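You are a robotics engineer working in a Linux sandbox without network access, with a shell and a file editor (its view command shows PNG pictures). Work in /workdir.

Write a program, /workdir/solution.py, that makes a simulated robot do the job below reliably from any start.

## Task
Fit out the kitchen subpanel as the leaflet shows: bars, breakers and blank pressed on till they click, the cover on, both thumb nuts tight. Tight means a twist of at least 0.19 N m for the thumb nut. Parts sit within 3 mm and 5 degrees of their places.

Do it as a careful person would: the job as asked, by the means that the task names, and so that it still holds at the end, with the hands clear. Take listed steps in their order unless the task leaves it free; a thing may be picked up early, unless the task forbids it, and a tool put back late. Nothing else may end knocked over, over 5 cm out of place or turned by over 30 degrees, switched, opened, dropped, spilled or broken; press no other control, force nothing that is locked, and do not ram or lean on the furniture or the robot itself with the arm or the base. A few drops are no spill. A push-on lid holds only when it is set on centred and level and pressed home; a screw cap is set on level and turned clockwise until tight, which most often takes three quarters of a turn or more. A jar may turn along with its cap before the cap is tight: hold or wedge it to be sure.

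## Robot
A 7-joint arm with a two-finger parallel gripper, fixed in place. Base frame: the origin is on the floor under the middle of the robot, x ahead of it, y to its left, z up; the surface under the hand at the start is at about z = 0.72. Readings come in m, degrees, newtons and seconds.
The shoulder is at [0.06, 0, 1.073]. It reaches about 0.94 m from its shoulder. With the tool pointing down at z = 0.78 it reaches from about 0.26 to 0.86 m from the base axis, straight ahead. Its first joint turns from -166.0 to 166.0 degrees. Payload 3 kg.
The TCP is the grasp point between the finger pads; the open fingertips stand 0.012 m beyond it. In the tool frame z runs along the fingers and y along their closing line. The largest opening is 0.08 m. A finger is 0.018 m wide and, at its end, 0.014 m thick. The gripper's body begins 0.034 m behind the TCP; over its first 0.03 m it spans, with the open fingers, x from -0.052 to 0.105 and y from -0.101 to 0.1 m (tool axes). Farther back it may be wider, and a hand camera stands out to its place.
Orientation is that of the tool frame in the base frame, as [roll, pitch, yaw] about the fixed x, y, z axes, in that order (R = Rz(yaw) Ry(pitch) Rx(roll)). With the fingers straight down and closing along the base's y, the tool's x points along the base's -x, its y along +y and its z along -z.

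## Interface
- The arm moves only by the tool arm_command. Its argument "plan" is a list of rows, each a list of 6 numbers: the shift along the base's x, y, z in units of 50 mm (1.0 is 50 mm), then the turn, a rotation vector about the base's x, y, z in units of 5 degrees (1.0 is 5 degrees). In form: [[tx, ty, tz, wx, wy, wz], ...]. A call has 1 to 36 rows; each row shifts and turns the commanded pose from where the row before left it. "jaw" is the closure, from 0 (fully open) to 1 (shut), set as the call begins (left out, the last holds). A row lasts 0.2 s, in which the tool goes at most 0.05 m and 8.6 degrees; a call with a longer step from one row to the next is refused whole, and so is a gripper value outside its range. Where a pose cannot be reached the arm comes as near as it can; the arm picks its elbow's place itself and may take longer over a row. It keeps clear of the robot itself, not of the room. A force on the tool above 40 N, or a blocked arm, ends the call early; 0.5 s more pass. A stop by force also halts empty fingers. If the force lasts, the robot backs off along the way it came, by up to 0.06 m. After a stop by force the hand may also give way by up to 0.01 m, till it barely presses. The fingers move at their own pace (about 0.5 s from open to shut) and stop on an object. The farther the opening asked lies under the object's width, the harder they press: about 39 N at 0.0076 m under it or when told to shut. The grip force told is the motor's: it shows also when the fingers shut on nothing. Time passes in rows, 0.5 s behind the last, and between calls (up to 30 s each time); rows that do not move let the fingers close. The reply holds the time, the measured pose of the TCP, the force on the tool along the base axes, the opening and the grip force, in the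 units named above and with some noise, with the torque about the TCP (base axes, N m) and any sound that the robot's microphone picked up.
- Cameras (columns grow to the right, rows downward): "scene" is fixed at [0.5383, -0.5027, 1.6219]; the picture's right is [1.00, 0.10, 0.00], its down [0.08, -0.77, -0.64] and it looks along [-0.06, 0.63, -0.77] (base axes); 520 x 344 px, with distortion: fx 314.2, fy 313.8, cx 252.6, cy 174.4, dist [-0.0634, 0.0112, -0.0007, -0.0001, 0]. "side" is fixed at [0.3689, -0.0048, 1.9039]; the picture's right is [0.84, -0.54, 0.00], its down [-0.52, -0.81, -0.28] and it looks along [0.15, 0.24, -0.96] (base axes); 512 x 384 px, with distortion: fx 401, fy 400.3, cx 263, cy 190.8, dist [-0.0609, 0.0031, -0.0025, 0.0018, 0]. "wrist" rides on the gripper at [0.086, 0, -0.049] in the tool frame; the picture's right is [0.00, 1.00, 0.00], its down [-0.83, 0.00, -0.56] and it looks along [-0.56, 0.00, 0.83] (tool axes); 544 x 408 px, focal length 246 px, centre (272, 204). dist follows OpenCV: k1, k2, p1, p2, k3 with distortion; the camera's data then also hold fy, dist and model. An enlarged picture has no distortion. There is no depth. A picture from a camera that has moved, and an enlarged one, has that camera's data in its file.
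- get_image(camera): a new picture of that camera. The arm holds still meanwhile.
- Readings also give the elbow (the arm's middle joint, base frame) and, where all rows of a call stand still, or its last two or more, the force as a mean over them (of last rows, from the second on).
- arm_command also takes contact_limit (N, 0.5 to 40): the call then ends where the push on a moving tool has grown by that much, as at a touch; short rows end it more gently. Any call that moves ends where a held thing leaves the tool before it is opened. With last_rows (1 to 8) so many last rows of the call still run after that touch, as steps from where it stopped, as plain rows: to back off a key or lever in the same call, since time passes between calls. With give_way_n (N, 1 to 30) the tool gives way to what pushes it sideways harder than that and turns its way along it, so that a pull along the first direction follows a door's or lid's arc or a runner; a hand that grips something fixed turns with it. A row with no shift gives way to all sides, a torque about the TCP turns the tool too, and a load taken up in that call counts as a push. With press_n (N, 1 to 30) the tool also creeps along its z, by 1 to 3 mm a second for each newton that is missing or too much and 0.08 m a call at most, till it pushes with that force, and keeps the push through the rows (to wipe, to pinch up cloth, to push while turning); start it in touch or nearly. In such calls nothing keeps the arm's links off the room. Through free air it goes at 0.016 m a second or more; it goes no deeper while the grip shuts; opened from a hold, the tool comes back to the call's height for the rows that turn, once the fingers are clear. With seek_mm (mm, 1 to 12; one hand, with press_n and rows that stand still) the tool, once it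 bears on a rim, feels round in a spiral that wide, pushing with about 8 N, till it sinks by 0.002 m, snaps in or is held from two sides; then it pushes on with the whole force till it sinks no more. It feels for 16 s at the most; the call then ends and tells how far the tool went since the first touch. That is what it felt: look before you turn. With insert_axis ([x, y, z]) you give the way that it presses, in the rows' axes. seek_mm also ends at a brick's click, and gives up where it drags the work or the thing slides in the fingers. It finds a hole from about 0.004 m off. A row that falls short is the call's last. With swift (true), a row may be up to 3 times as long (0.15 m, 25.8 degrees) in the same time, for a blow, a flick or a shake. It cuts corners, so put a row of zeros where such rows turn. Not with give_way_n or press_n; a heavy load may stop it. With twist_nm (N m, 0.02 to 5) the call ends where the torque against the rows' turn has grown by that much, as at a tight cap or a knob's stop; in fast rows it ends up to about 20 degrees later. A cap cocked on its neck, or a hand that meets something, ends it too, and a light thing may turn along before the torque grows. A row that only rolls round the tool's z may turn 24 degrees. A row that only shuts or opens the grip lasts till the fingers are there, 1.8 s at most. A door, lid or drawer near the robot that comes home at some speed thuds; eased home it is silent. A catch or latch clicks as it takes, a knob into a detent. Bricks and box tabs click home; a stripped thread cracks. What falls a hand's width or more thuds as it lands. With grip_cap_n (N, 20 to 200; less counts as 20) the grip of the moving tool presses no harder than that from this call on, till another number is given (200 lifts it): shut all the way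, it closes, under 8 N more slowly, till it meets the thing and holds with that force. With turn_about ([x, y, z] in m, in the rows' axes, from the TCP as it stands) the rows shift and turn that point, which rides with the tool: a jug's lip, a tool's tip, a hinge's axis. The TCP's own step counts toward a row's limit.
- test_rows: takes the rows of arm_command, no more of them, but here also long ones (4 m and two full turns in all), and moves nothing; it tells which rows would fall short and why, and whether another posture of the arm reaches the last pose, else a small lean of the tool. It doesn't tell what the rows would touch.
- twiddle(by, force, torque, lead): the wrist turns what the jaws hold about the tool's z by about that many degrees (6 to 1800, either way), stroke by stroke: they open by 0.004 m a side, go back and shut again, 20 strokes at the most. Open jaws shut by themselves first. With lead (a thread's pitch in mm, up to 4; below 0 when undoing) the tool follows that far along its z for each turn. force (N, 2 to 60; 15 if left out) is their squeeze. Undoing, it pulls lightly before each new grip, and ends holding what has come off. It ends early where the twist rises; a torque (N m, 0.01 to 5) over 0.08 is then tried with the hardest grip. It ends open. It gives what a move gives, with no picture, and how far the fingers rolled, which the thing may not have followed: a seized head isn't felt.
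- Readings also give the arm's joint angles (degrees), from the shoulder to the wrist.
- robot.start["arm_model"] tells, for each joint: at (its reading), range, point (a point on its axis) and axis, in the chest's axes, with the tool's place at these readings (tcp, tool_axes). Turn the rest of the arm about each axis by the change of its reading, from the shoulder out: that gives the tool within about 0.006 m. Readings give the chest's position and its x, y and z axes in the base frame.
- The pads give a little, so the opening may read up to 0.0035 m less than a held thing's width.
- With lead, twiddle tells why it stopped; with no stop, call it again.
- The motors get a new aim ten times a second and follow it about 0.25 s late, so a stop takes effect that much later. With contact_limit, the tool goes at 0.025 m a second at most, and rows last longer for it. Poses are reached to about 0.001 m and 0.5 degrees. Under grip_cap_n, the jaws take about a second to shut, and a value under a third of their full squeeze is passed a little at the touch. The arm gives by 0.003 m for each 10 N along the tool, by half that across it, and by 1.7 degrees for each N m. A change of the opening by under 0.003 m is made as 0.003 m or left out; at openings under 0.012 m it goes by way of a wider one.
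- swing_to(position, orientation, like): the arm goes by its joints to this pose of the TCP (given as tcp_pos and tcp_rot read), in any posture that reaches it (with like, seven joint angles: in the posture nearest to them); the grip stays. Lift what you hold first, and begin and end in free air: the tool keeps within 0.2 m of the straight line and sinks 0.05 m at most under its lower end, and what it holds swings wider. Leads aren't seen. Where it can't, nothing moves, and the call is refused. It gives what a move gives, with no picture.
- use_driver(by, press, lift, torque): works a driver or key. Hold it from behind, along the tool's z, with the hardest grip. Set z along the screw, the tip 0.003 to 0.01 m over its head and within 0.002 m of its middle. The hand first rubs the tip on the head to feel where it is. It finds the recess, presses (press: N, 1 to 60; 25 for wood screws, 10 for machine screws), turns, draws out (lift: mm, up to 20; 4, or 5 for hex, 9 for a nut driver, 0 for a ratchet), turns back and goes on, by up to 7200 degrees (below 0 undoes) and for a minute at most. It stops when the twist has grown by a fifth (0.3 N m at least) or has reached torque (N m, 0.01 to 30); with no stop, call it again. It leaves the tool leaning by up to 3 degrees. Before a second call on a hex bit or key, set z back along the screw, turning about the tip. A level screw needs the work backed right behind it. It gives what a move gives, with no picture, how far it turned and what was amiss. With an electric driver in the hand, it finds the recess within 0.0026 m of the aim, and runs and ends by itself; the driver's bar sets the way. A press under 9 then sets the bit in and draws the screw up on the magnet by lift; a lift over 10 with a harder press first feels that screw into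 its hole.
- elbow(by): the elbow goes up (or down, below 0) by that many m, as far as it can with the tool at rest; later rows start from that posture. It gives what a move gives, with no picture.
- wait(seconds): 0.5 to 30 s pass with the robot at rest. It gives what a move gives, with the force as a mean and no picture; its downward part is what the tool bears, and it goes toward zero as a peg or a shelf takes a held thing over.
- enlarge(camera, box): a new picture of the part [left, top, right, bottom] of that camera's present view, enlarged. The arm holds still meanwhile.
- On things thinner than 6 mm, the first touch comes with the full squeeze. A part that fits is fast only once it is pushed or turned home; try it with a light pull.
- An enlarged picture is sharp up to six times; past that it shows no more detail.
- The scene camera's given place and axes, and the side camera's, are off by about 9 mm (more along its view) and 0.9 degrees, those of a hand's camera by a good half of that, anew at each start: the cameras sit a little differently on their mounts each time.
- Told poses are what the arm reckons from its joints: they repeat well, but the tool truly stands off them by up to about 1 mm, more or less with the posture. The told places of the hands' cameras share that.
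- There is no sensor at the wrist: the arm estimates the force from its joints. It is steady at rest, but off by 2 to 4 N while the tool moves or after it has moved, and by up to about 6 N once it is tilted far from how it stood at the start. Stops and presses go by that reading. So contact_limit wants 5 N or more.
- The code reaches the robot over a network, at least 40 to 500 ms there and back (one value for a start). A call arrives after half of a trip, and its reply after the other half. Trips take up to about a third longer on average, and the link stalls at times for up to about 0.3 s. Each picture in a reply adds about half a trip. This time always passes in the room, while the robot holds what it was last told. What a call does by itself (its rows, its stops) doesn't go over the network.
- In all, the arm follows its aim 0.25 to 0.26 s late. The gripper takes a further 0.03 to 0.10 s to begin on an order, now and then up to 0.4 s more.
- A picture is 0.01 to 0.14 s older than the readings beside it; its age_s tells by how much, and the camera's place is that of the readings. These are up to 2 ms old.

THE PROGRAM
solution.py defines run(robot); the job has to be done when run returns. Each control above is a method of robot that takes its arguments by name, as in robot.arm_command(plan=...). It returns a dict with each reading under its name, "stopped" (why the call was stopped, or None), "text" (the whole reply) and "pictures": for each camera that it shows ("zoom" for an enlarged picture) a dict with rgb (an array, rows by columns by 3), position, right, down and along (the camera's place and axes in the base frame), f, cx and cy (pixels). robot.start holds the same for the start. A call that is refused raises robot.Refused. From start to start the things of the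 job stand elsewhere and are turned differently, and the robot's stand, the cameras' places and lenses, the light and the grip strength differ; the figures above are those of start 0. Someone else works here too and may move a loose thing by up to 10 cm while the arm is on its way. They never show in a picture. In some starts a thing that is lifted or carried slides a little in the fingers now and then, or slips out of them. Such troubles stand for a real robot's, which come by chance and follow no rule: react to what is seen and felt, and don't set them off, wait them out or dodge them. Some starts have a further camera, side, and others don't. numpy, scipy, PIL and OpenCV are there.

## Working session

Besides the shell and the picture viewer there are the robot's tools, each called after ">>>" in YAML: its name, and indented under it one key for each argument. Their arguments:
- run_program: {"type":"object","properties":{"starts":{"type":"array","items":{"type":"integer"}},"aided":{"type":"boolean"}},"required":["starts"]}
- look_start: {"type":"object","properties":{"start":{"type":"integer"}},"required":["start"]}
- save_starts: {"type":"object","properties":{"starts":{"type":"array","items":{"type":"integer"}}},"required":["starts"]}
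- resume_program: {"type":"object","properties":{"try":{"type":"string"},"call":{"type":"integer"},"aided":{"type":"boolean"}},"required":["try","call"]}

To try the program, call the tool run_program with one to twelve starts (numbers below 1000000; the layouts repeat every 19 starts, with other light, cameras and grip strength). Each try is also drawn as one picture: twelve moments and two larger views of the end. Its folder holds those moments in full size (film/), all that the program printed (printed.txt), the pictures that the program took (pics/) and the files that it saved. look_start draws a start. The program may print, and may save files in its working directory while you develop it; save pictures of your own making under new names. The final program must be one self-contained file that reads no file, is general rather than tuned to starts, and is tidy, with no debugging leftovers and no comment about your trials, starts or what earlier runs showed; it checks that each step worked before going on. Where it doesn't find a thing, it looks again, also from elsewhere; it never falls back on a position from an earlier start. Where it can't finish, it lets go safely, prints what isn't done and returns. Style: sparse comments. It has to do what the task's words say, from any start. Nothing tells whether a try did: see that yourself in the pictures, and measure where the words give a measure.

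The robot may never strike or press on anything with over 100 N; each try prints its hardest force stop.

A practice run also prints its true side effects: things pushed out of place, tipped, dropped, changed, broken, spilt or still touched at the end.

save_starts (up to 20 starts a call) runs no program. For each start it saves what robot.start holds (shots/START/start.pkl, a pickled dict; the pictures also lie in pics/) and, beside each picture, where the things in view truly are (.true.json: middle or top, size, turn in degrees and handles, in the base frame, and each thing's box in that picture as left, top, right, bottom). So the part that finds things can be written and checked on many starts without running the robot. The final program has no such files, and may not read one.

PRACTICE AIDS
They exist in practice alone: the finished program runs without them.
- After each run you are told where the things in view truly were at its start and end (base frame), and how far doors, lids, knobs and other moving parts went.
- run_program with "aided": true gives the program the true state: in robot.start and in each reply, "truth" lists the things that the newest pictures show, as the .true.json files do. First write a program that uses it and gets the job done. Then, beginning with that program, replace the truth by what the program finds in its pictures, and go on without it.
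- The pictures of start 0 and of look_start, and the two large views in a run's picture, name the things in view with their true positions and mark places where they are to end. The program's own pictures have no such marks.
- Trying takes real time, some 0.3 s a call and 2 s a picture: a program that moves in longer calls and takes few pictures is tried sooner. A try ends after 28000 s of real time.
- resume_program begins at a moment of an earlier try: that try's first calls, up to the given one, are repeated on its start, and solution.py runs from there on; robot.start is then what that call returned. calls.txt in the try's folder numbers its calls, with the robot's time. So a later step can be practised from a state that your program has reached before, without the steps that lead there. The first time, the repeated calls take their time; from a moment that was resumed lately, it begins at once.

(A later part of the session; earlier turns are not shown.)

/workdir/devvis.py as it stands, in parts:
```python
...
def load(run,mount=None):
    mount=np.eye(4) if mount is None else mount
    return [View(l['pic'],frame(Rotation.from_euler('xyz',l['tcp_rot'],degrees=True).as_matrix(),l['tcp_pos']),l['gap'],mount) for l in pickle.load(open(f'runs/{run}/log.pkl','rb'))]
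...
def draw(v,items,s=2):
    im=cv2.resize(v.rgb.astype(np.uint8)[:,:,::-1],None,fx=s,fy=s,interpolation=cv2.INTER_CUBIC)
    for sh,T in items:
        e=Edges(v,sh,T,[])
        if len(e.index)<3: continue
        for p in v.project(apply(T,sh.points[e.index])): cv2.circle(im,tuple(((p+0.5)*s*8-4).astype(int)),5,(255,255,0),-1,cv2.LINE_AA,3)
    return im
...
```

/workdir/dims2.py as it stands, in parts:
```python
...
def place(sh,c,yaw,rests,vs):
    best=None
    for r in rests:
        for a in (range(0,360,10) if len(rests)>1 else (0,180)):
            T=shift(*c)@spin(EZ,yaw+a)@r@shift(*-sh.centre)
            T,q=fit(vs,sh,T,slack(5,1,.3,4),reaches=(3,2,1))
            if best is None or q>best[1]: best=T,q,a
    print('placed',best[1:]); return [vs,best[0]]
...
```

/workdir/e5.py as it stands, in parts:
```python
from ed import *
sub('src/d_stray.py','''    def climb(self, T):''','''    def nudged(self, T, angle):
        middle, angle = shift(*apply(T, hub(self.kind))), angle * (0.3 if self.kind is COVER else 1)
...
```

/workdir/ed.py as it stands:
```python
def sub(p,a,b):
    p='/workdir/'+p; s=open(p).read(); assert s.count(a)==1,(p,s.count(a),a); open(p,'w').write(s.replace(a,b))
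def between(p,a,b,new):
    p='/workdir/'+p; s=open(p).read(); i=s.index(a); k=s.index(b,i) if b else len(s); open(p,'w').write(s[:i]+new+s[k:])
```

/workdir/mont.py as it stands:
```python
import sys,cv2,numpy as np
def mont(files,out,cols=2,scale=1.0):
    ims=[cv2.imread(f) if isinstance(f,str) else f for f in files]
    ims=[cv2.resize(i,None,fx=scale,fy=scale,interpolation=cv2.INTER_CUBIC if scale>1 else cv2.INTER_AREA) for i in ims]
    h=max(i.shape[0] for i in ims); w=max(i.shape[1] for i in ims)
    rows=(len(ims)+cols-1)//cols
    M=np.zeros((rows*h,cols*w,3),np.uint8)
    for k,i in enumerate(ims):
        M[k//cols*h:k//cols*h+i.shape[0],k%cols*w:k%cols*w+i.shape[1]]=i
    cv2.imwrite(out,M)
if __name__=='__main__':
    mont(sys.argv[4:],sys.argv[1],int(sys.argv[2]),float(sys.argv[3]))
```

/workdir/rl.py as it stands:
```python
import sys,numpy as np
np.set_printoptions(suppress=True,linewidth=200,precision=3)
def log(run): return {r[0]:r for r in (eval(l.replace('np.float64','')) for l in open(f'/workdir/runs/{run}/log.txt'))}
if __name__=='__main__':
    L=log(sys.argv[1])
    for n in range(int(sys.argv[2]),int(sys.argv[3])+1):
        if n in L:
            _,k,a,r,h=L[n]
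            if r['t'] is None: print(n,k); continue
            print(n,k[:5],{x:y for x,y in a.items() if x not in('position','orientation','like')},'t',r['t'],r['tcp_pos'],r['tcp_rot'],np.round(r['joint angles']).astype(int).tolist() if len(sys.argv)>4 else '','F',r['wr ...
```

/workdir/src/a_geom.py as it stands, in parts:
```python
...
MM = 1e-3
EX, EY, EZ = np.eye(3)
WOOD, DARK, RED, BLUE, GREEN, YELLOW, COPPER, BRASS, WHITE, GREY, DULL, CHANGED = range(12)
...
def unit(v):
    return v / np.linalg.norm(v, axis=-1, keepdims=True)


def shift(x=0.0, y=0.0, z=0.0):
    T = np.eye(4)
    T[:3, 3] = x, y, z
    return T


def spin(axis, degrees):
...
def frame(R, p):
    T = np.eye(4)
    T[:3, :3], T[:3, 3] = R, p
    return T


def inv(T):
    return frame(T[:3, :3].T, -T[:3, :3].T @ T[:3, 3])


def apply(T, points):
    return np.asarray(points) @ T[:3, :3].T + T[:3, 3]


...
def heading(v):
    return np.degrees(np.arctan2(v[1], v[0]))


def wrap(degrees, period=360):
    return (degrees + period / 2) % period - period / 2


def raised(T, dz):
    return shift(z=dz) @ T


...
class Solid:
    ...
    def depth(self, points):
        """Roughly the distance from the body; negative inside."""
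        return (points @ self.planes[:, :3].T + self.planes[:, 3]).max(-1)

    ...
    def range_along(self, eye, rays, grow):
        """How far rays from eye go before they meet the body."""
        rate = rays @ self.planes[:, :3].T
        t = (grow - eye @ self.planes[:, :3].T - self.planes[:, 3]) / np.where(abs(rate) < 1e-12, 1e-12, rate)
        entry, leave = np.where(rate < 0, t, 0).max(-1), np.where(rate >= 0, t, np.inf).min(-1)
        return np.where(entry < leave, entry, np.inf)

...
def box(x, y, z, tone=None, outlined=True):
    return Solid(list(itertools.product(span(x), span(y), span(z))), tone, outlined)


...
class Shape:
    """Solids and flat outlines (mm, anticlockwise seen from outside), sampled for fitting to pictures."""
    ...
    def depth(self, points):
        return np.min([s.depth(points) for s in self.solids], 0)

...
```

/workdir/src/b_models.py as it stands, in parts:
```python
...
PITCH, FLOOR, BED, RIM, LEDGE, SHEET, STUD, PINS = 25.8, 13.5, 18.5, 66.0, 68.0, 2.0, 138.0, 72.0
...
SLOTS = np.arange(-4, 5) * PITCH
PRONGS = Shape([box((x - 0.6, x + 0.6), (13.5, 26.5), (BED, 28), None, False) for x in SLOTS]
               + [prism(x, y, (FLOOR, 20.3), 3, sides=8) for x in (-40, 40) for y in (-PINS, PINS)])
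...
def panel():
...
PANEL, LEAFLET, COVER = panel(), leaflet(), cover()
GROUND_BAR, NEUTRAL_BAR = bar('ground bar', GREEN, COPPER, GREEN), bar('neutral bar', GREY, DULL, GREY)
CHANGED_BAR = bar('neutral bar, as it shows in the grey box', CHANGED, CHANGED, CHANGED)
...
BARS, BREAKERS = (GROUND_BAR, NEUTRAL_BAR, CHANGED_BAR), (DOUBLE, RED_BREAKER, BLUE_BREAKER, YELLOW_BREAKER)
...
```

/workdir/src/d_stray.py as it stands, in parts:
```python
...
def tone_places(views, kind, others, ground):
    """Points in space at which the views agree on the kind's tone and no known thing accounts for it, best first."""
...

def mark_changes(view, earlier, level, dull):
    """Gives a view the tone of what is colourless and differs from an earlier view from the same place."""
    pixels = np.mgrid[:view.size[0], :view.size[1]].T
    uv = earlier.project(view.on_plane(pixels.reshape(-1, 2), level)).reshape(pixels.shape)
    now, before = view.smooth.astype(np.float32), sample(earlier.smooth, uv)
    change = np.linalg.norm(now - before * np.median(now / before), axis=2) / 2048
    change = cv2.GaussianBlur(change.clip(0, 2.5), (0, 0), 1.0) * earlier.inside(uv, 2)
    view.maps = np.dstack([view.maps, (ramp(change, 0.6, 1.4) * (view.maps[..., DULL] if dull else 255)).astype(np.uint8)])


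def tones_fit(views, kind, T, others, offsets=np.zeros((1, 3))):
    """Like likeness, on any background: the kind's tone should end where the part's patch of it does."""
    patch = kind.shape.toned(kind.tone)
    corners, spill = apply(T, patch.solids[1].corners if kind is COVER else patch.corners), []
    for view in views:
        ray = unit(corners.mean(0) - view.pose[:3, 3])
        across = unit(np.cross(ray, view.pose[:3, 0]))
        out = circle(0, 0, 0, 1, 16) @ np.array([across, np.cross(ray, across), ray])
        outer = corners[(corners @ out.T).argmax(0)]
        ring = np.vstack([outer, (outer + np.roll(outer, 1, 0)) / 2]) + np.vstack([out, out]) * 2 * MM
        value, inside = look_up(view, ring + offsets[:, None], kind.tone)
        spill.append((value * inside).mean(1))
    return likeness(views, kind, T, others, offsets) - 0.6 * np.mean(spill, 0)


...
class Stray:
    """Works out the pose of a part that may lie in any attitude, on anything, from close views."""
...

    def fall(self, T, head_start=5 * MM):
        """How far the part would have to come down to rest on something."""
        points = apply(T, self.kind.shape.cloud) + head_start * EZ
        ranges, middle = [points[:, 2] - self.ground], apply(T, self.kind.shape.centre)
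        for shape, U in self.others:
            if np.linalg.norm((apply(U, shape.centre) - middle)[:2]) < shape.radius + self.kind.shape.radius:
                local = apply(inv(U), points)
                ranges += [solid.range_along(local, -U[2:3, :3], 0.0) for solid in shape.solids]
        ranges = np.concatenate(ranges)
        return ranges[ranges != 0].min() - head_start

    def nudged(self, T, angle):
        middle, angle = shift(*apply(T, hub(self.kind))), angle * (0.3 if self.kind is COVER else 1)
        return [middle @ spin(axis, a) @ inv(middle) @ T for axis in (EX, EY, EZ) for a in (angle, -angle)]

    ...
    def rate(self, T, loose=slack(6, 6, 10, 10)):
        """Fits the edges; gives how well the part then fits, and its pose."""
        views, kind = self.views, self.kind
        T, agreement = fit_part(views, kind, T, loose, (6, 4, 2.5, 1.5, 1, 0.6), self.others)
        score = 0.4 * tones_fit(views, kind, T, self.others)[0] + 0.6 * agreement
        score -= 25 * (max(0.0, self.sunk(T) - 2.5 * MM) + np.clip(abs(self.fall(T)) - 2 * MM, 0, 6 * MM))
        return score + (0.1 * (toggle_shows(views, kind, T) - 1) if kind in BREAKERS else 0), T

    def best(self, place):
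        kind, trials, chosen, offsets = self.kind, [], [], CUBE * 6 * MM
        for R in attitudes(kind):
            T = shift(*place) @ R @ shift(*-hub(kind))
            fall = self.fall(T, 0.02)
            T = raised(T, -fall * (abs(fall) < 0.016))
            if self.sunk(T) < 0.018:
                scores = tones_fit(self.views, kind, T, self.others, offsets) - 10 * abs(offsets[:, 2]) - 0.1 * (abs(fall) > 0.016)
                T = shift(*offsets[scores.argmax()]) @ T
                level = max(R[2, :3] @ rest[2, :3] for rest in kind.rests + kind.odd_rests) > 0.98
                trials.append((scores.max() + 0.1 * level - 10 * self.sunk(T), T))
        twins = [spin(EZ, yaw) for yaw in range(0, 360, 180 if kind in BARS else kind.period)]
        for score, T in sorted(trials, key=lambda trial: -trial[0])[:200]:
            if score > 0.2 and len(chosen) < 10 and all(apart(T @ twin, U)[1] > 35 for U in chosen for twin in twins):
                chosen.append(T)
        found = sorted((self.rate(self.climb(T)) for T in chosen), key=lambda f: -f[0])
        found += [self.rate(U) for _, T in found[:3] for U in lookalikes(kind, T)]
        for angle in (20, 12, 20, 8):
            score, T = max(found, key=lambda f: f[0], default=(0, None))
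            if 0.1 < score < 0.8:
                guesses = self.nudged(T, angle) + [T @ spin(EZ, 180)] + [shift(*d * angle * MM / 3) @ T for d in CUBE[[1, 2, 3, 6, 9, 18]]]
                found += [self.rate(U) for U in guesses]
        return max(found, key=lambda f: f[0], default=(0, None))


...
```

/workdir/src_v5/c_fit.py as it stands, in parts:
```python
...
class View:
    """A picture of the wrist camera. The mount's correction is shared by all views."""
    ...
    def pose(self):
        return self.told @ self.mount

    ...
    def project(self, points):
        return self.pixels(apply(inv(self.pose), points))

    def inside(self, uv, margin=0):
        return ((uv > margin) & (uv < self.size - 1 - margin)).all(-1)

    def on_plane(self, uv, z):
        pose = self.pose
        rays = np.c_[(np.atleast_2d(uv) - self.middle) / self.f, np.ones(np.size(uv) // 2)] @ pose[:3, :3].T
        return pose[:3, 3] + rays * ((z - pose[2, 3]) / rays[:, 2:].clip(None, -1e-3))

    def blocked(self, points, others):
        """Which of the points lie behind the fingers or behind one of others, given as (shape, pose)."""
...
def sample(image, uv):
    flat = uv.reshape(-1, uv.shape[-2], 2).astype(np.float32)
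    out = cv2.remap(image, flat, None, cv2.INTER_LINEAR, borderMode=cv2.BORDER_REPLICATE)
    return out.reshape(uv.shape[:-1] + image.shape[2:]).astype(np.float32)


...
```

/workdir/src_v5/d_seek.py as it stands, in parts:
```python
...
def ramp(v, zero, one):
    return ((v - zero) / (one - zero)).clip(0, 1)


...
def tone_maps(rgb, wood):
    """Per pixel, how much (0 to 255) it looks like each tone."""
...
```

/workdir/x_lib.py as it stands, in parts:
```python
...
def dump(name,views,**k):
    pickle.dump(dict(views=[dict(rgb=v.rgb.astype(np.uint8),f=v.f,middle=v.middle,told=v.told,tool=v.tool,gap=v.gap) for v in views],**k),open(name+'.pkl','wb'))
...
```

```bash
cd /workdir; tail -22 runs/034_start9/trace.txt | head -12 | cut -c1-160; grep -h INJECT runs/034_*/trace.txt | wc -l; cat > t_bar2.py <<'E'
exec(open('/workdir/devvis.py').read())
import sys
def vs(D,mount,wood):
    out=[]
    for d in D['views']:
        v=View.__new__(View); v.rgb=d['rgb']; v.smooth=cv2.GaussianBlur(np.sqrt(v.rgb+np.float32(8))*2048,(0,0),0.8).astype(np.uint16)
        v.f,v.middle,v.told,v.tool,v.gap,v.mount=d['f'],d['middle'],d['told'],d['tool'],d['gap'],mount; v.size=np.array(v.rgb.shape[1::-1]); v.maps=tone_maps(v.rgb,wood); out.append(v)
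    return out
def case(s,which):
    L=lambda n:pickle.load(open(f'runs/034_start{s}/col_{n}.pkl','rb'))
    D=L(which); V=vs(D,D['mount'],D['wood']); E=vs(L('empty' if which=='gro' else 'gro'),D['mount'],D['wood']); P=D['panel']
    for v,e in zip(V,E): mark_changes(v,e,P[2,3]+FLOOR*MM,which=='neu')
    return V,P
def crop(v,T,P,extra=None):
    c=v.project(apply(T,CHANGED_BAR.shape.centre)[None])[0]; im=draw(v,[(CHANGED_BAR.shape,T)],2); x,y=(c*2).astype(int)
    im=cv2.copyMakeBorder(im,300,300,300,300,0); return im[y+300-150:y+300+150,x+300-200:x+300+200]
if __name__=='__main__':
  R=pickle.load(open('bars.pkl','rb')) if glob.glob('bars.pkl') else {}
  for arg in sys.argv[1:]:
    s,which=arg[:-1],{'g':'gro','n':'neu'}[arg[-1]]
    V,P=case(s,which); g=P[2,3]; others=[(PANEL.bulk,P)]; t=time.time()
    if which=='neu' and s+'g' in R: others.append((GROUND_BAR.shape,R[s+'g']))
    places=[p for p in tone_places(V,CHANGED_BAR,others,g) if (abs(apply(inv(P),p))<PANEL.shape.hi)[:2].all()]
    if not places: print(arg,'no place'); continue
    S=Stray(V,CHANGED_BAR,others,g); sc,T=S.best(places[0]); R[arg]=T
    print(arg,len(places),f'{sc:.2f}',apply(T,CHANGED_BAR.shape.centre).round(3),round(heading(T[:,0])),'panel',(apply(inv(P),apply(T,CHANGED_BAR.shape.centre))*1e3).round(),'up',T[2,:3].round(2),f'fall {S.fall(T)*1e3:.1f} ag {S.rate(T)[0]:.2f} {time.time()-t:.0f}s',flush=True)
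    cv2.imwrite(f'v/bar_{arg}.png',np.hstack([crop(V[i],T,P) for i in (1,3,4,5)]))
    R2=pickle.load(open('bars.pkl','rb')) if glob.glob('bars.pkl') else {}; R2[arg]=T; pickle.dump(R2,open('bars.pkl','wb'))
E
(python3 t_bar2.py 8g 8n 9g 10g 10n 11g 11n 12g 12n > a.txt &  python3 t_bar2.py 14g 14n 15g 15n 16g 16n 17g 17n 18g 18n > b.txt; wait); cat a.txt b.txt
```

```text
  inspect: TROUBLE there is no place to look from n172
  !! there is no place to look from n172
  inspect: TROUBLE there is no place to look from n173
  !! there is no place to look from n173
  inspect: TROUBLE there is no place to look from n174
  !! there is no place to look from n174
  inspect: TROUBLE there is no place to look from n175
  !! there is no place to look from n175
  inspect: TROUBLE there is no place to look from n176
  !! there is no place to look from n176
  inspect: TROUBLE there is no place to look from n176
  !! there is no place to look from n176
19
8g 8 0.66 [0.459 0.32  0.747] 136 panel [ -1. -20.  28.] up [ 0.   -0.99 -0.16] fall 1.4 ag 0.66 19s
8n 18 0.49 [0.481 0.33  0.747] 135 panel [ 8.  3. 28.] up [-0.02  1.    0.01] fall -0.7 ag 0.48 20s
9g 23 0.50 [0.564 0.218 0.749] -42 panel [ -6. -66.  29.] up [-0.11  0.98 -0.15] fall 2.0 ag 0.42 20s
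10g 13 0.53 [0.378 0.338 0.75 ] -45 panel [-22. -13.  29.] up [0.   0.03 1.  ] fall 0.2 ag 0.52 20s
10n 17 0.68 [0.394 0.323 0.771] 135 panel [ -0. -12.  51.] up [ 0.   -0.03  1.  ] fall 0.7 ag 0.67 22s
11g 14 0.67 [0.362 0.292 0.744] -44 panel [ -0. -57.  24.] up [0.   0.02 1.  ] fall -0.4 ag 0.67 19s
11n 12 0.53 [0.42  0.349 0.757] 127 panel [ 1. 23. 37.] up [-0.14  0.96  0.25] fall -0.0 ag 0.53 19s
12g 15 0.46 [0.459 0.337 0.75 ] 168 panel [-13.  -7.  30.] up [ 0.03  0.19 -0.98] fall -1.9 ag 0.46 17s
12n 22 0.47 [0.422 0.309 0.748] -47 panel [-20. -53.  28.] up [-0.07  0.82 -0.56] fall 0.5 ag 0.46 19s
14g 24 0.57 [ 0.464 -0.261  0.748] 40 panel [ 6. -7. 28.] up [-0.01 -0.73 -0.68] fall -2.5 ag 0.57 18s
14n 17 0.62 [ 0.464 -0.253  0.77 ] 45 panel [ -0. -13.  49.] up [ 0.01 -0.16 -0.99] fall -2.4 ag 0.62 21s
15g 14 0.58 [0.549 0.071 0.758] 114 panel [29. 29. 38.] up [ 0.03 -0.27 -0.96] fall 2.6 ag 0.57 19s
15n 13 0.56 [0.509 0.089 0.754] 90 panel [ 11. -10.  34.] up [-0.02 -0.96  0.27] fall 1.6 ag 0.54 21s
16g 10 0.65 [0.408 0.331 0.756] 94 panel [104.   2.  36.] up [ 0.17 -0.25  0.95] fall 1.1 ag 0.65 21s
16n 12 0.41 [0.191 0.471 0.743] 135 panel [-149.  -51.   22.] up [-0.2   0.98  0.01] fall 0.0 ag 0.41 17s
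17g 20 0.54 [ 0.508 -0.053  0.75 ] 94 panel [  3. -12.  30.] up [0.  0.6 0.8] fall -1.2 ag 0.54 19s
17n 17 0.42 [ 0.561 -0.038  0.76 ] -1 panel [-12.  41.  39.] up [-0.14  0.97 -0.2 ] fall -2.1 ag 0.39 20s
18g 14 0.53 [ 0.46  -0.01   0.745] 90 panel [ 10. -61.  24.] up [ 0.   -0.81  0.59] fall -1.5 ag 0.53 19s
18n 16 0.69 [ 0.523 -0.002  0.748] 87 panel [ 2.  2. 28.] up [ 0.    0.99 -0.16] fall 1.1 ag 0.68 19s
```

```bash
cd /workdir; grep -v "^  !!" runs/034_start9/trace.txt | head -16 | cut -c1-140; python3 rl.py 034_start9 160 170 | cut -c1-200; cat > t_b3.py <<'E'
exec(open('/workdir/t_bar2.py').read().split("if __name__")[0])
ims=[]
for arg in sys.argv[1:]:
    V,P=case(arg[:-1],{'g':'gro','n':'neu'}[arg[-1]])
    for i in (3,5): ims+= [V[i].rgb[:,:,::-1].copy(), cv2.cvtColor(V[i].maps[...,CHANGED],cv2.COLOR_GRAY2BGR)]
mont(ims,'v/a.png',4,0.72)
E
python3 t_b3.py 10g 12g 18g 9g
```

```text
  inspect True gro [-380.  -56.] rest1 n60
  roll done n70
  inspect True gro [-389.  -63.] rest0 n73
  take tilt 0 w 11.6 gap 11.0 grip 40.1 F -0.3 n81
INJECT ground bar low [0. 0. 0.] n85
  inspect True neu [-389. -151.] rest1 n111
  roll done n121
  forget neu [-328. -359.] rest1 n127
  inspect False neu [-328. -359.] rest1 n127
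  forget neu [-324. -393.] rest1 n165
  inspect False neu [-324. -393.] rest1 n165
  inspect: TROUBLE there is no place to look from n171
  inspect: TROUBLE there is no place to look from n172
  inspect: TROUBLE there is no place to look from n173
  inspect: TROUBLE there is no place to look from n174
  inspect: TROUBLE there is no place to look from n175
160 get_image
161 enlarge
162 swing {} t 341.9 [0.2398, 0.438, 0.8477] [179.8, -10.0, -149.8]  F [0.4, 0.9, 1.1] Mz -0.08 gap 0.033  
163 get_image
164 swing {} t 346.0 [0.1797, 0.3688, 0.8401] [-179.9, -33.8, -150.1]  F [0.7, 0.3, 0.7] Mz 0.03 gap 0.033  
165 get_image
166 swing {} t 350.8 [0.1305, 0.2497, 0.9428] [-179.8, -33.9, -120.2]  F [-0.8, 1.7, 0.1] Mz 0.11 gap 0.033  
167 get_image
168 swing {} t 354.3 [0.1613, 0.425, 0.8403] [180.0, -34.0, -119.7]  F [-0.1, 0.3, 1.1] Mz -0.07 gap 0.033  
169 get_image
170 swing {} t 359.0 [0.1321, 0.2491, 0.8406] [180.0, -34.0, -120.1]  F [-0.3, 1.8, 0.9] Mz 0.0 gap 0.033  
```

View /workdir/v/a.png

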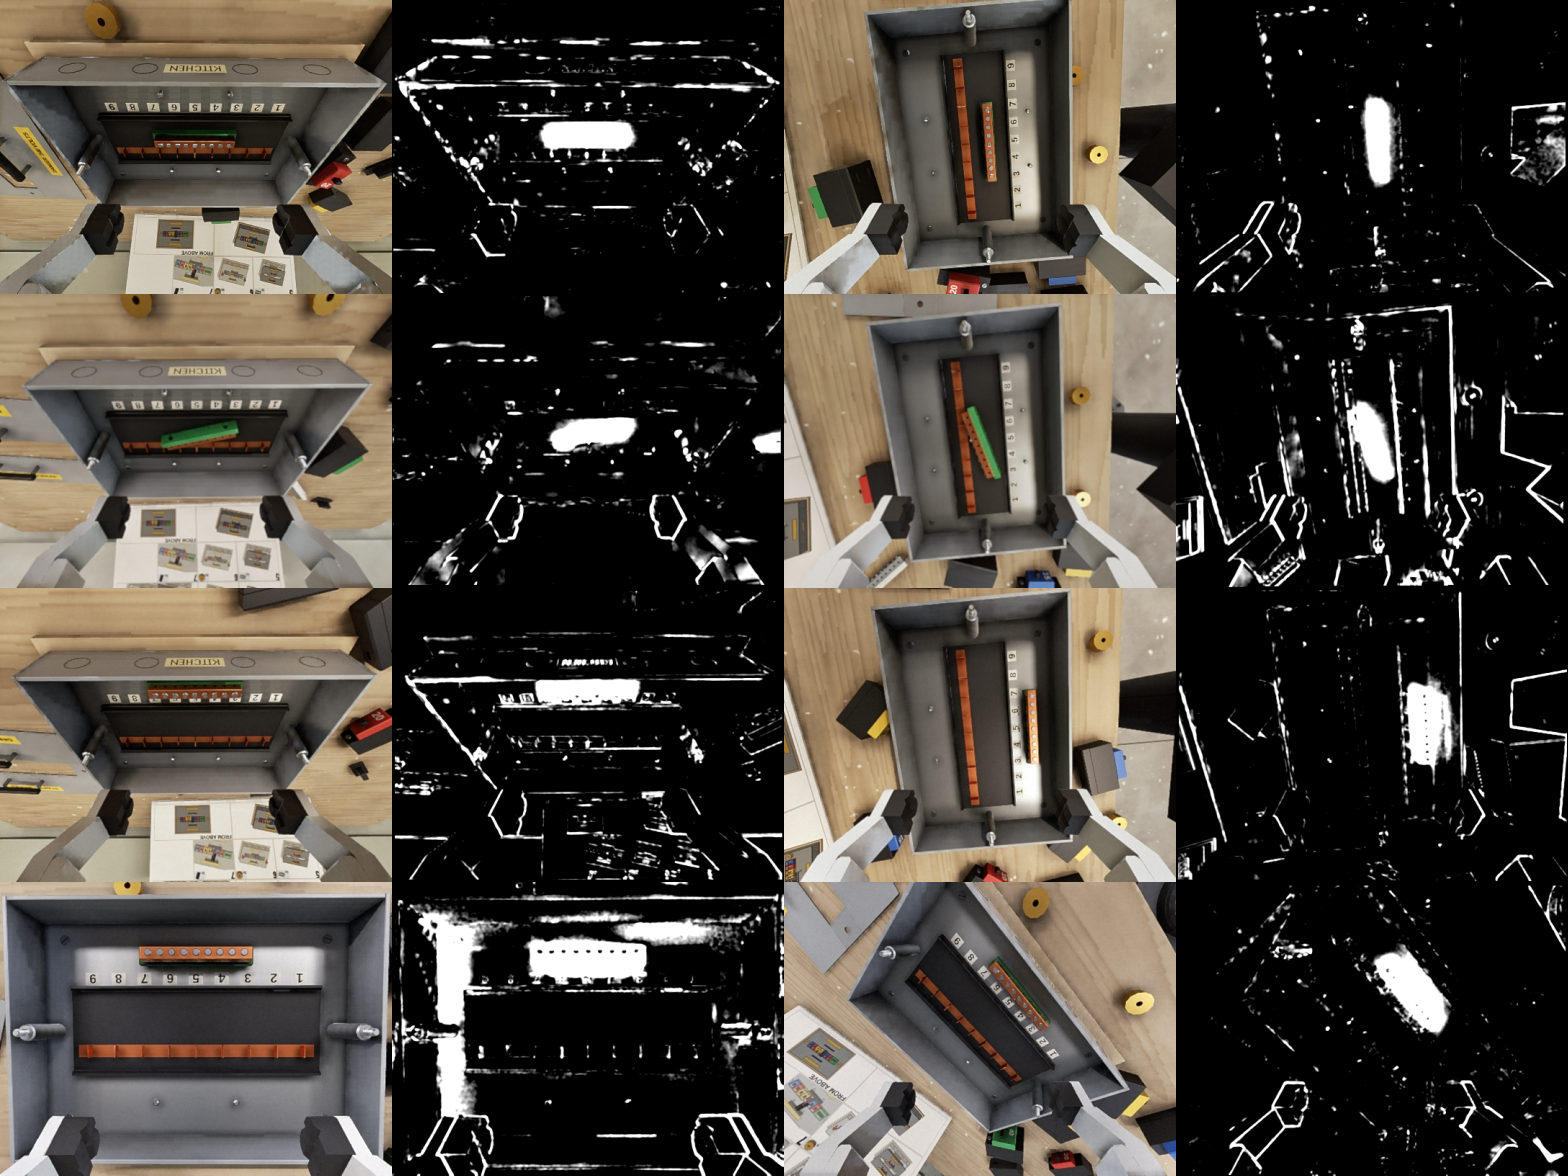

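```bash
cd /workdir; cat > /tmp/e.py <<'E'
import sys; sys.path.insert(0,'/workdir')
from ed import *
between('src/d_stray.py','def mark_changes(','def tones_fit(','''def changes(view, earlier, level):
    """Per pixel, how much (0 to 1) a view differs from an earlier one from the same place."""
    pixels = np.mgrid[:view.size[0], :view.size[1]].T
    uv = earlier.project(view.on_plane(pixels.reshape(-1, 2), level)).reshape(pixels.shape)
    now, before = view.smooth.astype(np.float32), sample(earlier.smooth, uv)
    change = np.linalg.norm(now - before * np.median(now / before), axis=2) / 2048
    return ramp(cv2.GaussianBlur(change.clip(0, 4), (0, 0), 1.0), 0.5, 2.5) * earlier.inside(uv, 2)


def new_bar(pairs, panel, others):
    """Where a bar has come to lie in the panel, and along what heading, by pairs of views from before and after."""
    grid = np.mgrid[20:45:6, -105:106:3, -150:151:3].transpose(1, 2, 3, 0)[..., ::-1] * MM
    points = apply(panel, grid.reshape(-1, 3))
    total, count = np.zeros((2, len(points)))
    for earlier, view in pairs:
        uv = view.project(points)
        shown = view.inside(uv, 2) & ~view.blocked(points, others)
        total += shown * sample(changes(view, earlier, panel[2, 3] + FLOOR * MM), uv.reshape(-1, grid.shape[2], 2)).ravel()
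        count += shown
    for shape, T in others[1:]:
        total *= shape.depth(apply(inv(T), points)) > 6 * MM
    layers, found = (total / (count + 1)).reshape(grid.shape[:3]) ** 2, []
    y, x = np.mgrid[-60:61:3, -60:61:3]
    for yaw in np.radians(np.arange(0, 180, 3)):
        along, across = x * np.cos(yaw) + y * np.sin(yaw), y * np.cos(yaw) - x * np.sin(yaw)
        kernel = ramp(abs(along), 62, 44) * np.exp(-(across / 8) ** 2)
        scores = np.array([cv2.filter2D(layer, -1, kernel / kernel.sum(), borderType=cv2.BORDER_CONSTANT) for layer in layers])
        found.append((scores.max(), panel @ shift(*grid.reshape(-1, 3)[scores.argmax()]) @ spin(EZ, np.degrees(yaw))))
    return max(found, key=lambda f: f[0])


''')
sub('src/d_stray.py','''        for angle in (20, 12, 20, 8):
            score, T = max(found''','''        return self.refined(found)

    def bar_along(self, line):
        """The best pose of a bar that lies about along the x axis of line."""
        kind, found = self.kind, []
        for rest, aside in itertools.product(kind.rests + kind.odd_rests + [spin(EX, 180)], (-6, -2, 2, 6)):
            T = line @ shift(y=aside * MM) @ frame(rest[:3, :3], np.zeros(3)) @ shift(*-kind.shape.centre)
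            found.append(self.rate(raised(T, -self.fall(T, 0.02))))
        found.sort(key=lambda f: -f[0])
        return self.refined(found + [self.rate(T @ shift(x=d * MM)) for _, T in found[:3] for d in (-11, -5, 5, 11)])

    def refined(self, found):
        kind = self.kind
        for angle in (20, 12, 20, 8):
            score, T = max(found''')
E
python3 /tmp/e.py; grep -n "CHANGED" src/*.py | cut -c1-150; cat > t_bar2.py <<'E'
exec(open('/workdir/devvis.py').read())
import sys
TR={'8g':(.459,.319,.749,135),'8n':(.464,.324,.767,-45),'9g':(.564,.211,.747,-45),'10g':(.394,.323,.751,-45),'10n':(.395,.324,.772,135),'11g':(.362,.292,.745,-45),'11n':(.418,.347,.761,-44),'12g':(.47,.323,.749,-37),'12n':(.416,.303,.745,131),
'14g':(.464,-.256,.751,-140),'14n':(.465,-.253,.772,-135),'15g':(.549,.074,.761,115),'15n':(.507,.099,.751,-90),'16g':(.407,.331,.758,-86),'16n':(.227,.407,.745,114),'17g':(.502,-.048,.751,94),'17n':(.569,-.033,.755,14),'18g':(.448,0,.747,90),'18n':(.522,-.001,.749,-93)}
def vs(D,mount,wood):
    out=[]
    for d in D['views']:
        v=View.__new__(View); v.rgb=d['rgb']; v.smooth=cv2.GaussianBlur(np.sqrt(v.rgb+np.float32(8))*2048,(0,0),0.8).astype(np.uint16)
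        v.f,v.middle,v.told,v.tool,v.gap,v.mount=d['f'],d['middle'],d['told'],d['tool'],d['gap'],mount; v.size=np.array(v.rgb.shape[1::-1]); v.maps=tone_maps(v.rgb,wood); out.append(v)
    return out
def case(s,which):
    L=lambda n:pickle.load(open(f'runs/034_start{s}/col_{n}.pkl','rb'))
    D=L(which); V=vs(D,D['mount'],D['wood']); E=vs(L('empty'),D['mount'],D['wood']); P=D['panel']
    return V,E,P
def crop(v,T,P,extra=None):
    c=v.project(apply(T,GROUND_BAR.shape.centre)[None])[0]; im=draw(v,[(GROUND_BAR.shape,T)],2); x,y=(c*2).astype(int)
    im=cv2.copyMakeBorder(im,300,300,300,300,0); return im[y+300-150:y+300+150,x+300-200:x+300+200]
def err(T,c,arg):
    t=TR[arg]; R=spin(EZ,t[3])[:3,:3]; return (R.T@(apply(T,c)-t[:3])*1e3).round(), round(wrap(heading(T[:,0])-t[3],180))
if __name__=='__main__':
  R={}
  for arg in sys.argv[1:]:
    s,which=arg[:-1],{'g':'gro','n':'neu'}[arg[-1]]; kind=GROUND_BAR if which=='gro' else NEUTRAL_BAR
    V,E,P=case(s,which); g=P[2,3]; others=[(PANEL.bulk,P)]; t=time.time()
    if which=='neu' and s+'g' in R: others.append((GROUND_BAR.shape,R[s+'g']))
    st,line=new_bar(zip(E,V),P,others)
    S=Stray(V,kind,others,g); sc,T=S.bar_along(line); R[arg]=T
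    print(arg,f'blob {st:.2f}',*err(line,np.zeros(3),arg),f'| {sc:.2f}',*err(T,kind.shape.centre,arg),'panel',(apply(inv(P),apply(T,kind.shape.centre))*1e3).round(),'up',T[2,:3].round(2),f'fall {S.fall(T)*1e3:.1f} {time.time()-t:.0f}s',flush=True)
    cv2.imwrite(f'v/bar_{arg}.png',np.hstack([crop(V[i],T,P) for i in (1,3,4,5)]))
E
(python3 t_bar2.py 8g 8n 9g 10g 10n 11g 11n 12g 12n > a.txt &  python3 t_bar2.py 14g 14n 15g 15n 16g 16n 17g 17n 18g 18n > b.txt; wait); cat a.txt b.txt
```

```text
src/a_geom.py:13:WOOD, DARK, RED, BLUE, GREEN, YELLOW, COPPER, BRASS, WHITE, GREY, DULL, CHANGED = range(12)
src/b_models.py:92:CHANGED_BAR = bar('neutral bar, as it shows in the grey box', CHANGED, CHANGED, CHANGED)
src/b_models.py:97:BARS, BREAKERS = (GROUND_BAR, NEUTRAL_BAR, CHANGED_BAR), (DOUBLE, RED_BREAKER, BLUE_BREAKER, YELLOW_BREAKER)
src/g_look.py:184:            kind, views = CHANGED_BAR, self.changes_in_panel(kind)
8g blob 0.75 [ 3. -5. -9.] 0 | 0.72 [ 1. -1. -2.] 1 panel [ -1. -20.  27.] up [-0.    0.99 -0.15] fall 1.2 13s
8n blob 0.74 [ 0. -2. -3.] 0 | 0.53 [-1.  0. -3.] 0 panel [ -1. -13.  45.] up [-0.    0.16 -0.99] fall -2.0 12s
9g blob 0.73 [ 1.  3. -7.] 0 | 0.59 [ 1.  0. -2.] 0 panel [ -0. -72.  25.] up [0.   0.01 1.  ] fall 0.6 18s
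10g blob 0.74 [ 0.  4. -4.] 0 | 0.56 [ 0. -1. -1.] 0 panel [  0. -13.  30.] up [0.01 0.04 1.  ] fall -0.0 16s
10n blob 0.59 [ -6. -17. -13.] 0 | 0.50 [ -6. -17. -29.] 0 panel [ 5.  6. 23.] up [-0.   -0.08  1.  ] fall -2.5 17s
11g blob 0.70 [ 0.  4. -5.] 0 | 0.53 [ 0.  0. -1.] 1 panel [ -0. -57.  24.] up [-0.    0.02  1.  ] fall -0.4 14s
11n blob 0.75 [ -0.   3. -15.] 2 | 0.50 [ -3.   7. -10.] 0 panel [-3. 28. 30.] up [-0.02  0.96 -0.29] fall 2.1 13s
12g blob 0.74 [-7.  4. -3.] 7 | 0.86 [-7.  4. -2.] 8 panel [-3. -6. 27.] up [-0.   -0.99 -0.14] fall 0.7 7s
12n blob 0.56 [-1. -7. -5.] 1 | 0.52 [ 3. -4.  2.] 1 panel [-23. -57.  27.] up [-0.06  0.93 -0.36] fall 1.7 13s
14g blob 0.73 [-0.  5. -4.] 2 | 0.58 [ 0.  0. -1.] 0 panel [  3. -11.  29.] up [-0.   -0.02  1.  ] fall 0.1 15s
14n blob 0.52 [  9.  18. -13.] -3 | 0.54 [1. 4. 1.] 0 panel [ 0. -9. 53.] up [ 0.11 -0.92 -0.37] fall 1.3 13s
15g blob 0.69 [ -3.  -2. -15.] -1 | 0.60 [ 0.  1. -2.] 0 panel [26. 29. 39.] up [-0.04 -0.1   0.99] fall 4.6 14s
15n blob 0.73 [ -0.   3. -11.] 3 | 0.53 [ 0. -2. -2.] 0 panel [  1. -14.  29.] up [-0.01 -0.16 -0.99] fall -1.0 12s
16g blob 0.70 [0. 2. 0.] -1 | 0.50 [11.  1. -4.] -1 panel [112.  -5.  34.] up [ 0.16 -0.25  0.95] fall 0.3 15s
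16n blob 0.65 [ 1. -9. -5.] 3 | 0.62 [ 0.  0. -1.] 0 panel [-78. -72.  24.] up [ 0.   -0.02 -1.  ] fall -0.3 13s
17g blob 0.73 [-2. -6. -5.] 2 | 0.53 [-0. -1. -1.] 0 panel [ -2. -17.  30.] up [-0.    0.02  1.  ] fall 0.7 14s
17n blob 0.67 [-0. -8. -9.] -2 | 0.76 [ 0.  0. -1.] 0 panel [-17.  49.  34.] up [-0.23 -0.97 -0.12] fall 0.6 13s
18g blob 0.70 [-0. -4. -7.] 0 | 0.53 [-0. -1. -2.] 0 panel [  0. -72.  25.] up [-0.   -0.01  1.  ] fall 0.7 14s
18n blob 0.75 [ 2.  2. -3.] 0 | 0.76 [ 0.  1. -1.] 0 panel [ 1.  2. 28.] up [-0.    0.99 -0.14] fall 1.1 12s
```

```bash
cd /workdir; python3 - <<'E'
import cv2,numpy as np
ims=[cv2.imread(f'v/bar_{a}.png') for a in ('12n','15n','16n','11n')]
cv2.imwrite('v/a.png',cv2.resize(np.vstack(ims),None,fx=.85,fy=.85,interpolation=cv2.INTER_AREA))
E
```

```text
(no output)
```

View /workdir/v/a.png

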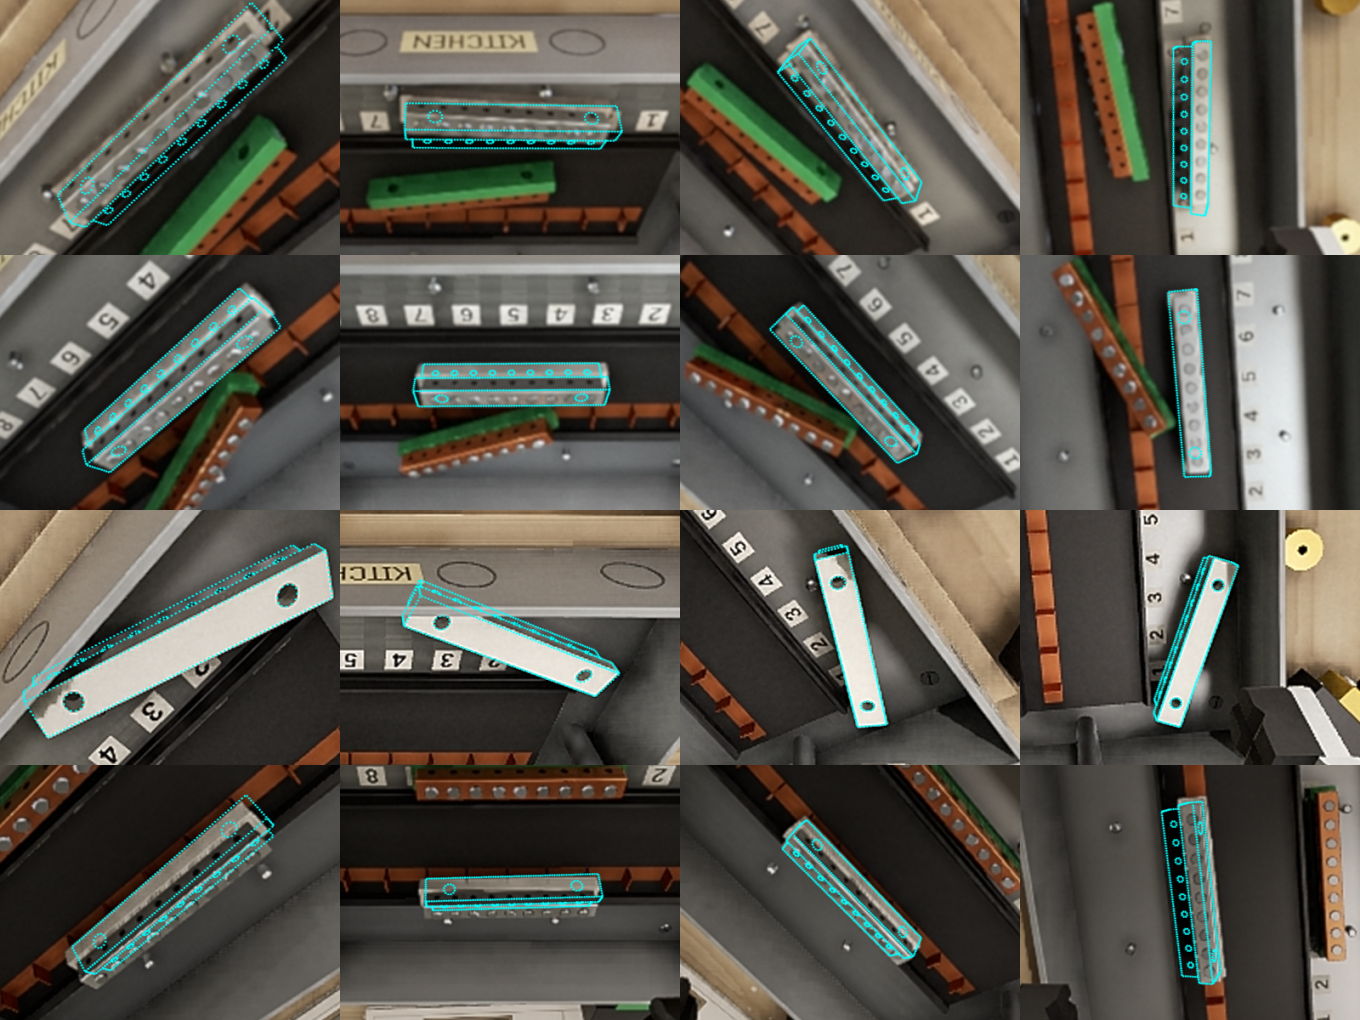

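```bash
cd /workdir; sed -n '/^def toggle_shows/,/^def polish/p' src/d_seek.py; sed -n '/^def polish/,$p' src/d_seek.py
```

```text
def toggle_shows(views, kind, T):
    """How dark the views are where the toggle of a breaker at T would be."""
    toggle, values = kind.shape.solids[2], []
    spots = [(p, n) for p, n in toggle.surface(1.5 * MM) if p[2] > 0.062]
    points, normals = np.array(spots).transpose(1, 0, 2)
    for view in views:
        facing = (unit(apply(inv(T), view.pose[:3, 3]) - points) * normals).sum(1) > 0.2
        world = apply(T, points[facing])
        value, inside = look_up(view, world[~view.blocked(world, [(kind.shape, T)])], DARK)
        values += list(value[inside])
    return np.sum(values) / (len(values) + 2)


def centred(kind, rest):
    """A resting part with its middle over the origin."""
    return shift(*-apply(rest, kind.shape.centre)[:2]) @ rest


def polish(views, kind, T, others, ground):
def polish(views, kind, T, others, ground):
    """Refits a part, minding that a bar looks alike along its length and a breaker from both ends."""
    guesses = [T]
    if kind in BARS:
        middle = shift(*apply(T, kind.shape.centre)[:2], ground) @ spin(EZ, heading(T[:3, 0]))
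        guesses = [middle @ shift(x=d * MM) @ spin(EZ, yaw) @ centred(kind, kind.rests[rest])
                   for d in (0, -5, 5, -11, 11, -17, 17, -23, 23) for rest, yaw in ((0, 0), (1, 0), (1, 180))]
    reaches = (10, 6, 4, 2, 1, 0.6) if kind is COVER else (4, 2.5, 1.5, 1, 0.6)
    score, T = max((settle(views, kind, U, others, ground, reaches) for U in guesses), key=lambda f: f[0])
    if kind in BREAKERS:
        turned = settle(views, kind, T @ spin(EZ, 180), others, ground, (1.5, 1, 0.6))
        return max((score, T), turned, key=lambda f: f[0] + 0.5 * toggle_shows(views, kind, f[1]))
    return score, T


def overlaps(kind, T, others):
    inner = apply(T, kind.shape.centre + 0.7 * (kind.shape.spots - kind.shape.centre))
    return any((shape.depth(apply(inv(U), inner)) < 0).mean() > 0.05 for shape, U in others)


def seek(views, kind, others, ground, wanted=1, allowed=lambda place: True):
    """Up to wanted parts of a kind in the views, as (score, pose), best first."""
    leads = [a for v in views for a in anchors(v, kind, others, ground) if allowed(a[2])]
    places = np.array([place for _, _, place in leads]).reshape(-1, 3)
    reach = max(0.015, kind.shape.radius / 3)
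    strengths = np.array([strength for strength, _, _ in leads])
    support = [strength + 0.3 * np.sqrt(strengths[np.linalg.norm(places - place, axis=1) < reach].sum())
               for strength, _, place in leads]
    tried, found = [], []
    for i in np.argsort(support)[::-1]:
        _, view, place = leads[i]
        if len(tried) < 5 + 4 * wanted and all(np.linalg.norm(place - p) > reach for p in tried):
            tried.append(place)
            best = [view] + [v for v in showing(views, place, others, 3) if v is not view][:2]
            for _, T in poses_near(best, kind, place, others, ground):
                if not overlaps(kind, T, others):
                    found.append(settle(showing(views, apply(T, kind.shape.centre), others, 6) or best, kind, T, others, ground, (2, 1)))
    chosen = []
    for score, T in sorted(found, key=lambda f: -f[0]):
        if score > 0.4 and not overlaps(kind, T, [(kind.shape, U) for _, U in chosen]):
            chosen.append((score, T))
    return chosen[:wanted]


def find_leaflet(views, panel):
    """The leaflet stands behind the panel and roughly faces the way it does. Its foot is told by paper meeting wood."""
    def border(out):
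        foot = [(x, -out) for x in np.linspace(-200, 200, 21)]
        sides = [(x, s) for x in (-210 - out, 210 + out) for s in np.linspace(10, 100, 10)]
        return np.array([(x, s * (0.475 if s > 0 else 1), 0.88 * max(s, 0)) for x, s in foot + sides]) * MM

    points, tones = np.vstack([border(-8), border(8)]), np.repeat([WHITE, WOOD], 41)
    grid = np.array([(x, y, 0) for x in np.arange(-0.42, 0.43, 0.01) for y in np.arange(0.13, 0.42, 0.008)])
    offsets, trials = grid @ panel[:3, :3].T, []
    views = showing(views, apply(panel, [0, 0.25, 0]), [], 4) or views
    for yaw in np.arange(-25, 26, 2.5):
        T = panel @ spin(EZ, yaw)
        values, inside = np.array([look_up(view, apply(T, points) + offsets[:, None], tones) for view in views]).swapaxes(0, 1)
        means = (values * inside).sum(0) / (inside.sum(0) + 0.3)
        scores = (means[:, :41] * means[:, 41:]).mean(1)
        trials.append((scores.max(), shift(*offsets[scores.argmax()]) @ T))
    best = max(trials, key=lambda trial: trial[0])[1]
    T = settle(views, LEAFLET, best, [(PANEL.bulk, panel)], panel[2, 3], (8, 6, 4, 2))[1]
    return T if apart(T, best)[0] < 0.02 and apart(T, best)[1] < 4 else best
```

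```bash
cd /workdir; cat > /tmp/e.py <<'E'
import sys; sys.path.insert(0,'/workdir')
from ed import *
sub('src/d_seek.py','def centred(kind, rest):','''def holes_show(views, kind, T, others):
    """How much darker the views are where the holes of a bar at T would be than beside them."""
    holes = [(x, 5.8 * s, 14, 0, s, 0) for x in np.arange(-4, 5) * 11 for s in (1, -1)] + [(x, 0, 0, 0, 0, -1) for x in (-40, 40)]
    points, normals = np.hsplit(np.array(holes, float), 2)
    contrasts = [0.0] * 6
    for view in views:
        world = apply(T, points * MM)
        shown = (unit(view.pose[:3, 3] - world) * (normals @ T[:3, :3].T)).sum(1) > 0.3
        shown &= view.inside(view.project(world), 8) & ~view.blocked(world, others)
        if shown.any():
            uv = view.project(world[shown] + np.outer([0, -5.5, 5.5], T[:3, 0] * MM)[:, None])
            hole, *beside = sample(view.smooth, uv).mean(2)
            contrasts += list((8 * (1 - hole / np.minimum(*beside))).clip(-0.5, 1))
    return np.mean(contrasts)


def centred(kind, rest):''')
sub('src/d_stray.py','''        return score + (0.1 * (toggle''','''        if kind in BARS:
            score += 0.25 * holes_show(views, kind, T, self.others)
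        return score + (0.1 * (toggle''')
between('src/d_stray.py','    def fall(self','    def nudged(','''    def fall(self, T, head_start=5 * MM):
        """How far the part would have to come down to rest on something. The stabs may bear it or let it by."""
        points, middle = apply(T, self.kind.shape.cloud) + head_start * EZ, apply(T, self.kind.shape.centre)
        falls = [(points[:, 2] - self.ground).min()]
        for shape, U in self.others + [(STAB_ROW, self.others[0][1])]:
            falls.append(falls[-1])
            if np.linalg.norm((apply(U, shape.centre) - middle)[:2]) < shape.radius + self.kind.shape.radius:
                ranges = np.array([solid.range_along(apply(inv(U), points), -U[2:3, :3], 0.0) for solid in shape.solids])
                falls[-1] = ranges[ranges > 0].min(initial=falls[-1])
        return min(np.array(falls[-2:]) - head_start, key=abs)

''')
sub('src/b_models.py',"PRONGS = Shape(","STAB_ROW = Shape([box(104, (13.5, 26.5), (BED, 28))])\nPRONGS = Shape(")
sub('src/d_stray.py',"T = line @ shift(y=aside * MM) @ frame","T = line @ shift(0, aside * MM, 8 * MM) @ frame")
E
python3 /tmp/e.py; (python3 t_bar2.py 8g 9g 10g 11g 11n 12g 12n > a.txt &  python3 t_bar2.py 14g 15g 15n 16g 16n 17g 17n 18g 18n > b.txt; wait); cat a.txt b.txt | cut -d'|' -f1,2 | sed 's/blob.*|//'
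```

```text
8g  0.94 [ 1. -1. -2.] 1 panel [ -1. -20.  27.] up [-0.    0.99 -0.15] fall 1.3 6s
9g  0.79 [ 1.  0. -2.] 0 panel [ -0. -72.  25.] up [0.   0.01 1.  ] fall 0.6 16s
10g  0.71 [ 0. -1. -1.] 0 panel [  0. -13.  29.] up [0.01 0.03 1.  ] fall 0.1 16s
11g  0.69 [ 0.  0. -1.] 1 panel [ -0. -57.  24.] up [0.   0.02 1.  ] fall -0.4 16s
11n  0.68 [-11.  -1.  -1.] 0 panel [-11.  20.  39.] up [-0. -0.  1.] fall 0.9 15s
12g  0.92 [ 4.  5. -2.] 8 panel [ 7. -3. 27.] up [ 0.   -0.99 -0.14] fall 0.7 5s
12n  0.56 [-10.   1.  -2.] 0 panel [ -9. -63.  23.] up [ 0. -0.  1.] fall -1.5 14s
14g  0.75 [ 0.  0. -1.] 0 panel [  3. -11.  29.] up [-0.   -0.02  1.  ] fall 0.1 15s
15g  0.69 [11.  1. -1.] 0 panel [16. 24. 40.] up [-0.03 -0.11  0.99] fall 0.8 13s
15n  0.70 [-0. -2. -2.] 0 panel [  0. -14.  29.] up [0.   0.05 1.  ] fall -0.7 13s
16g  0.63 [11.  1. -4.] 0 panel [112.  -5.  34.] up [ 0.16 -0.25  0.95] fall 0.1 15s
16n  0.84 [ 0.  0. -1.] 0 panel [-78. -72.  24.] up [ 0.   -0.01 -1.  ] fall -0.3 6s
17g  0.64 [-0. -1. -1.] 0 panel [ -2. -17.  30.] up [-0.    0.02  1.  ] fall 0.7 15s
17n  0.96 [ 0.  0. -1.] 0 panel [-17.  49.  34.] up [-0.23 -0.97 -0.12] fall 0.6 5s
18g  0.73 [-0. -1. -2.] 0 panel [  0. -72.  25.] up [ 0. -0.  1.] fall 0.7 17s
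18n  0.99 [ 1.  1. -1.] 0 panel [ 1.  2. 28.] up [ 0.    0.99 -0.14] fall 1.1 5s
```

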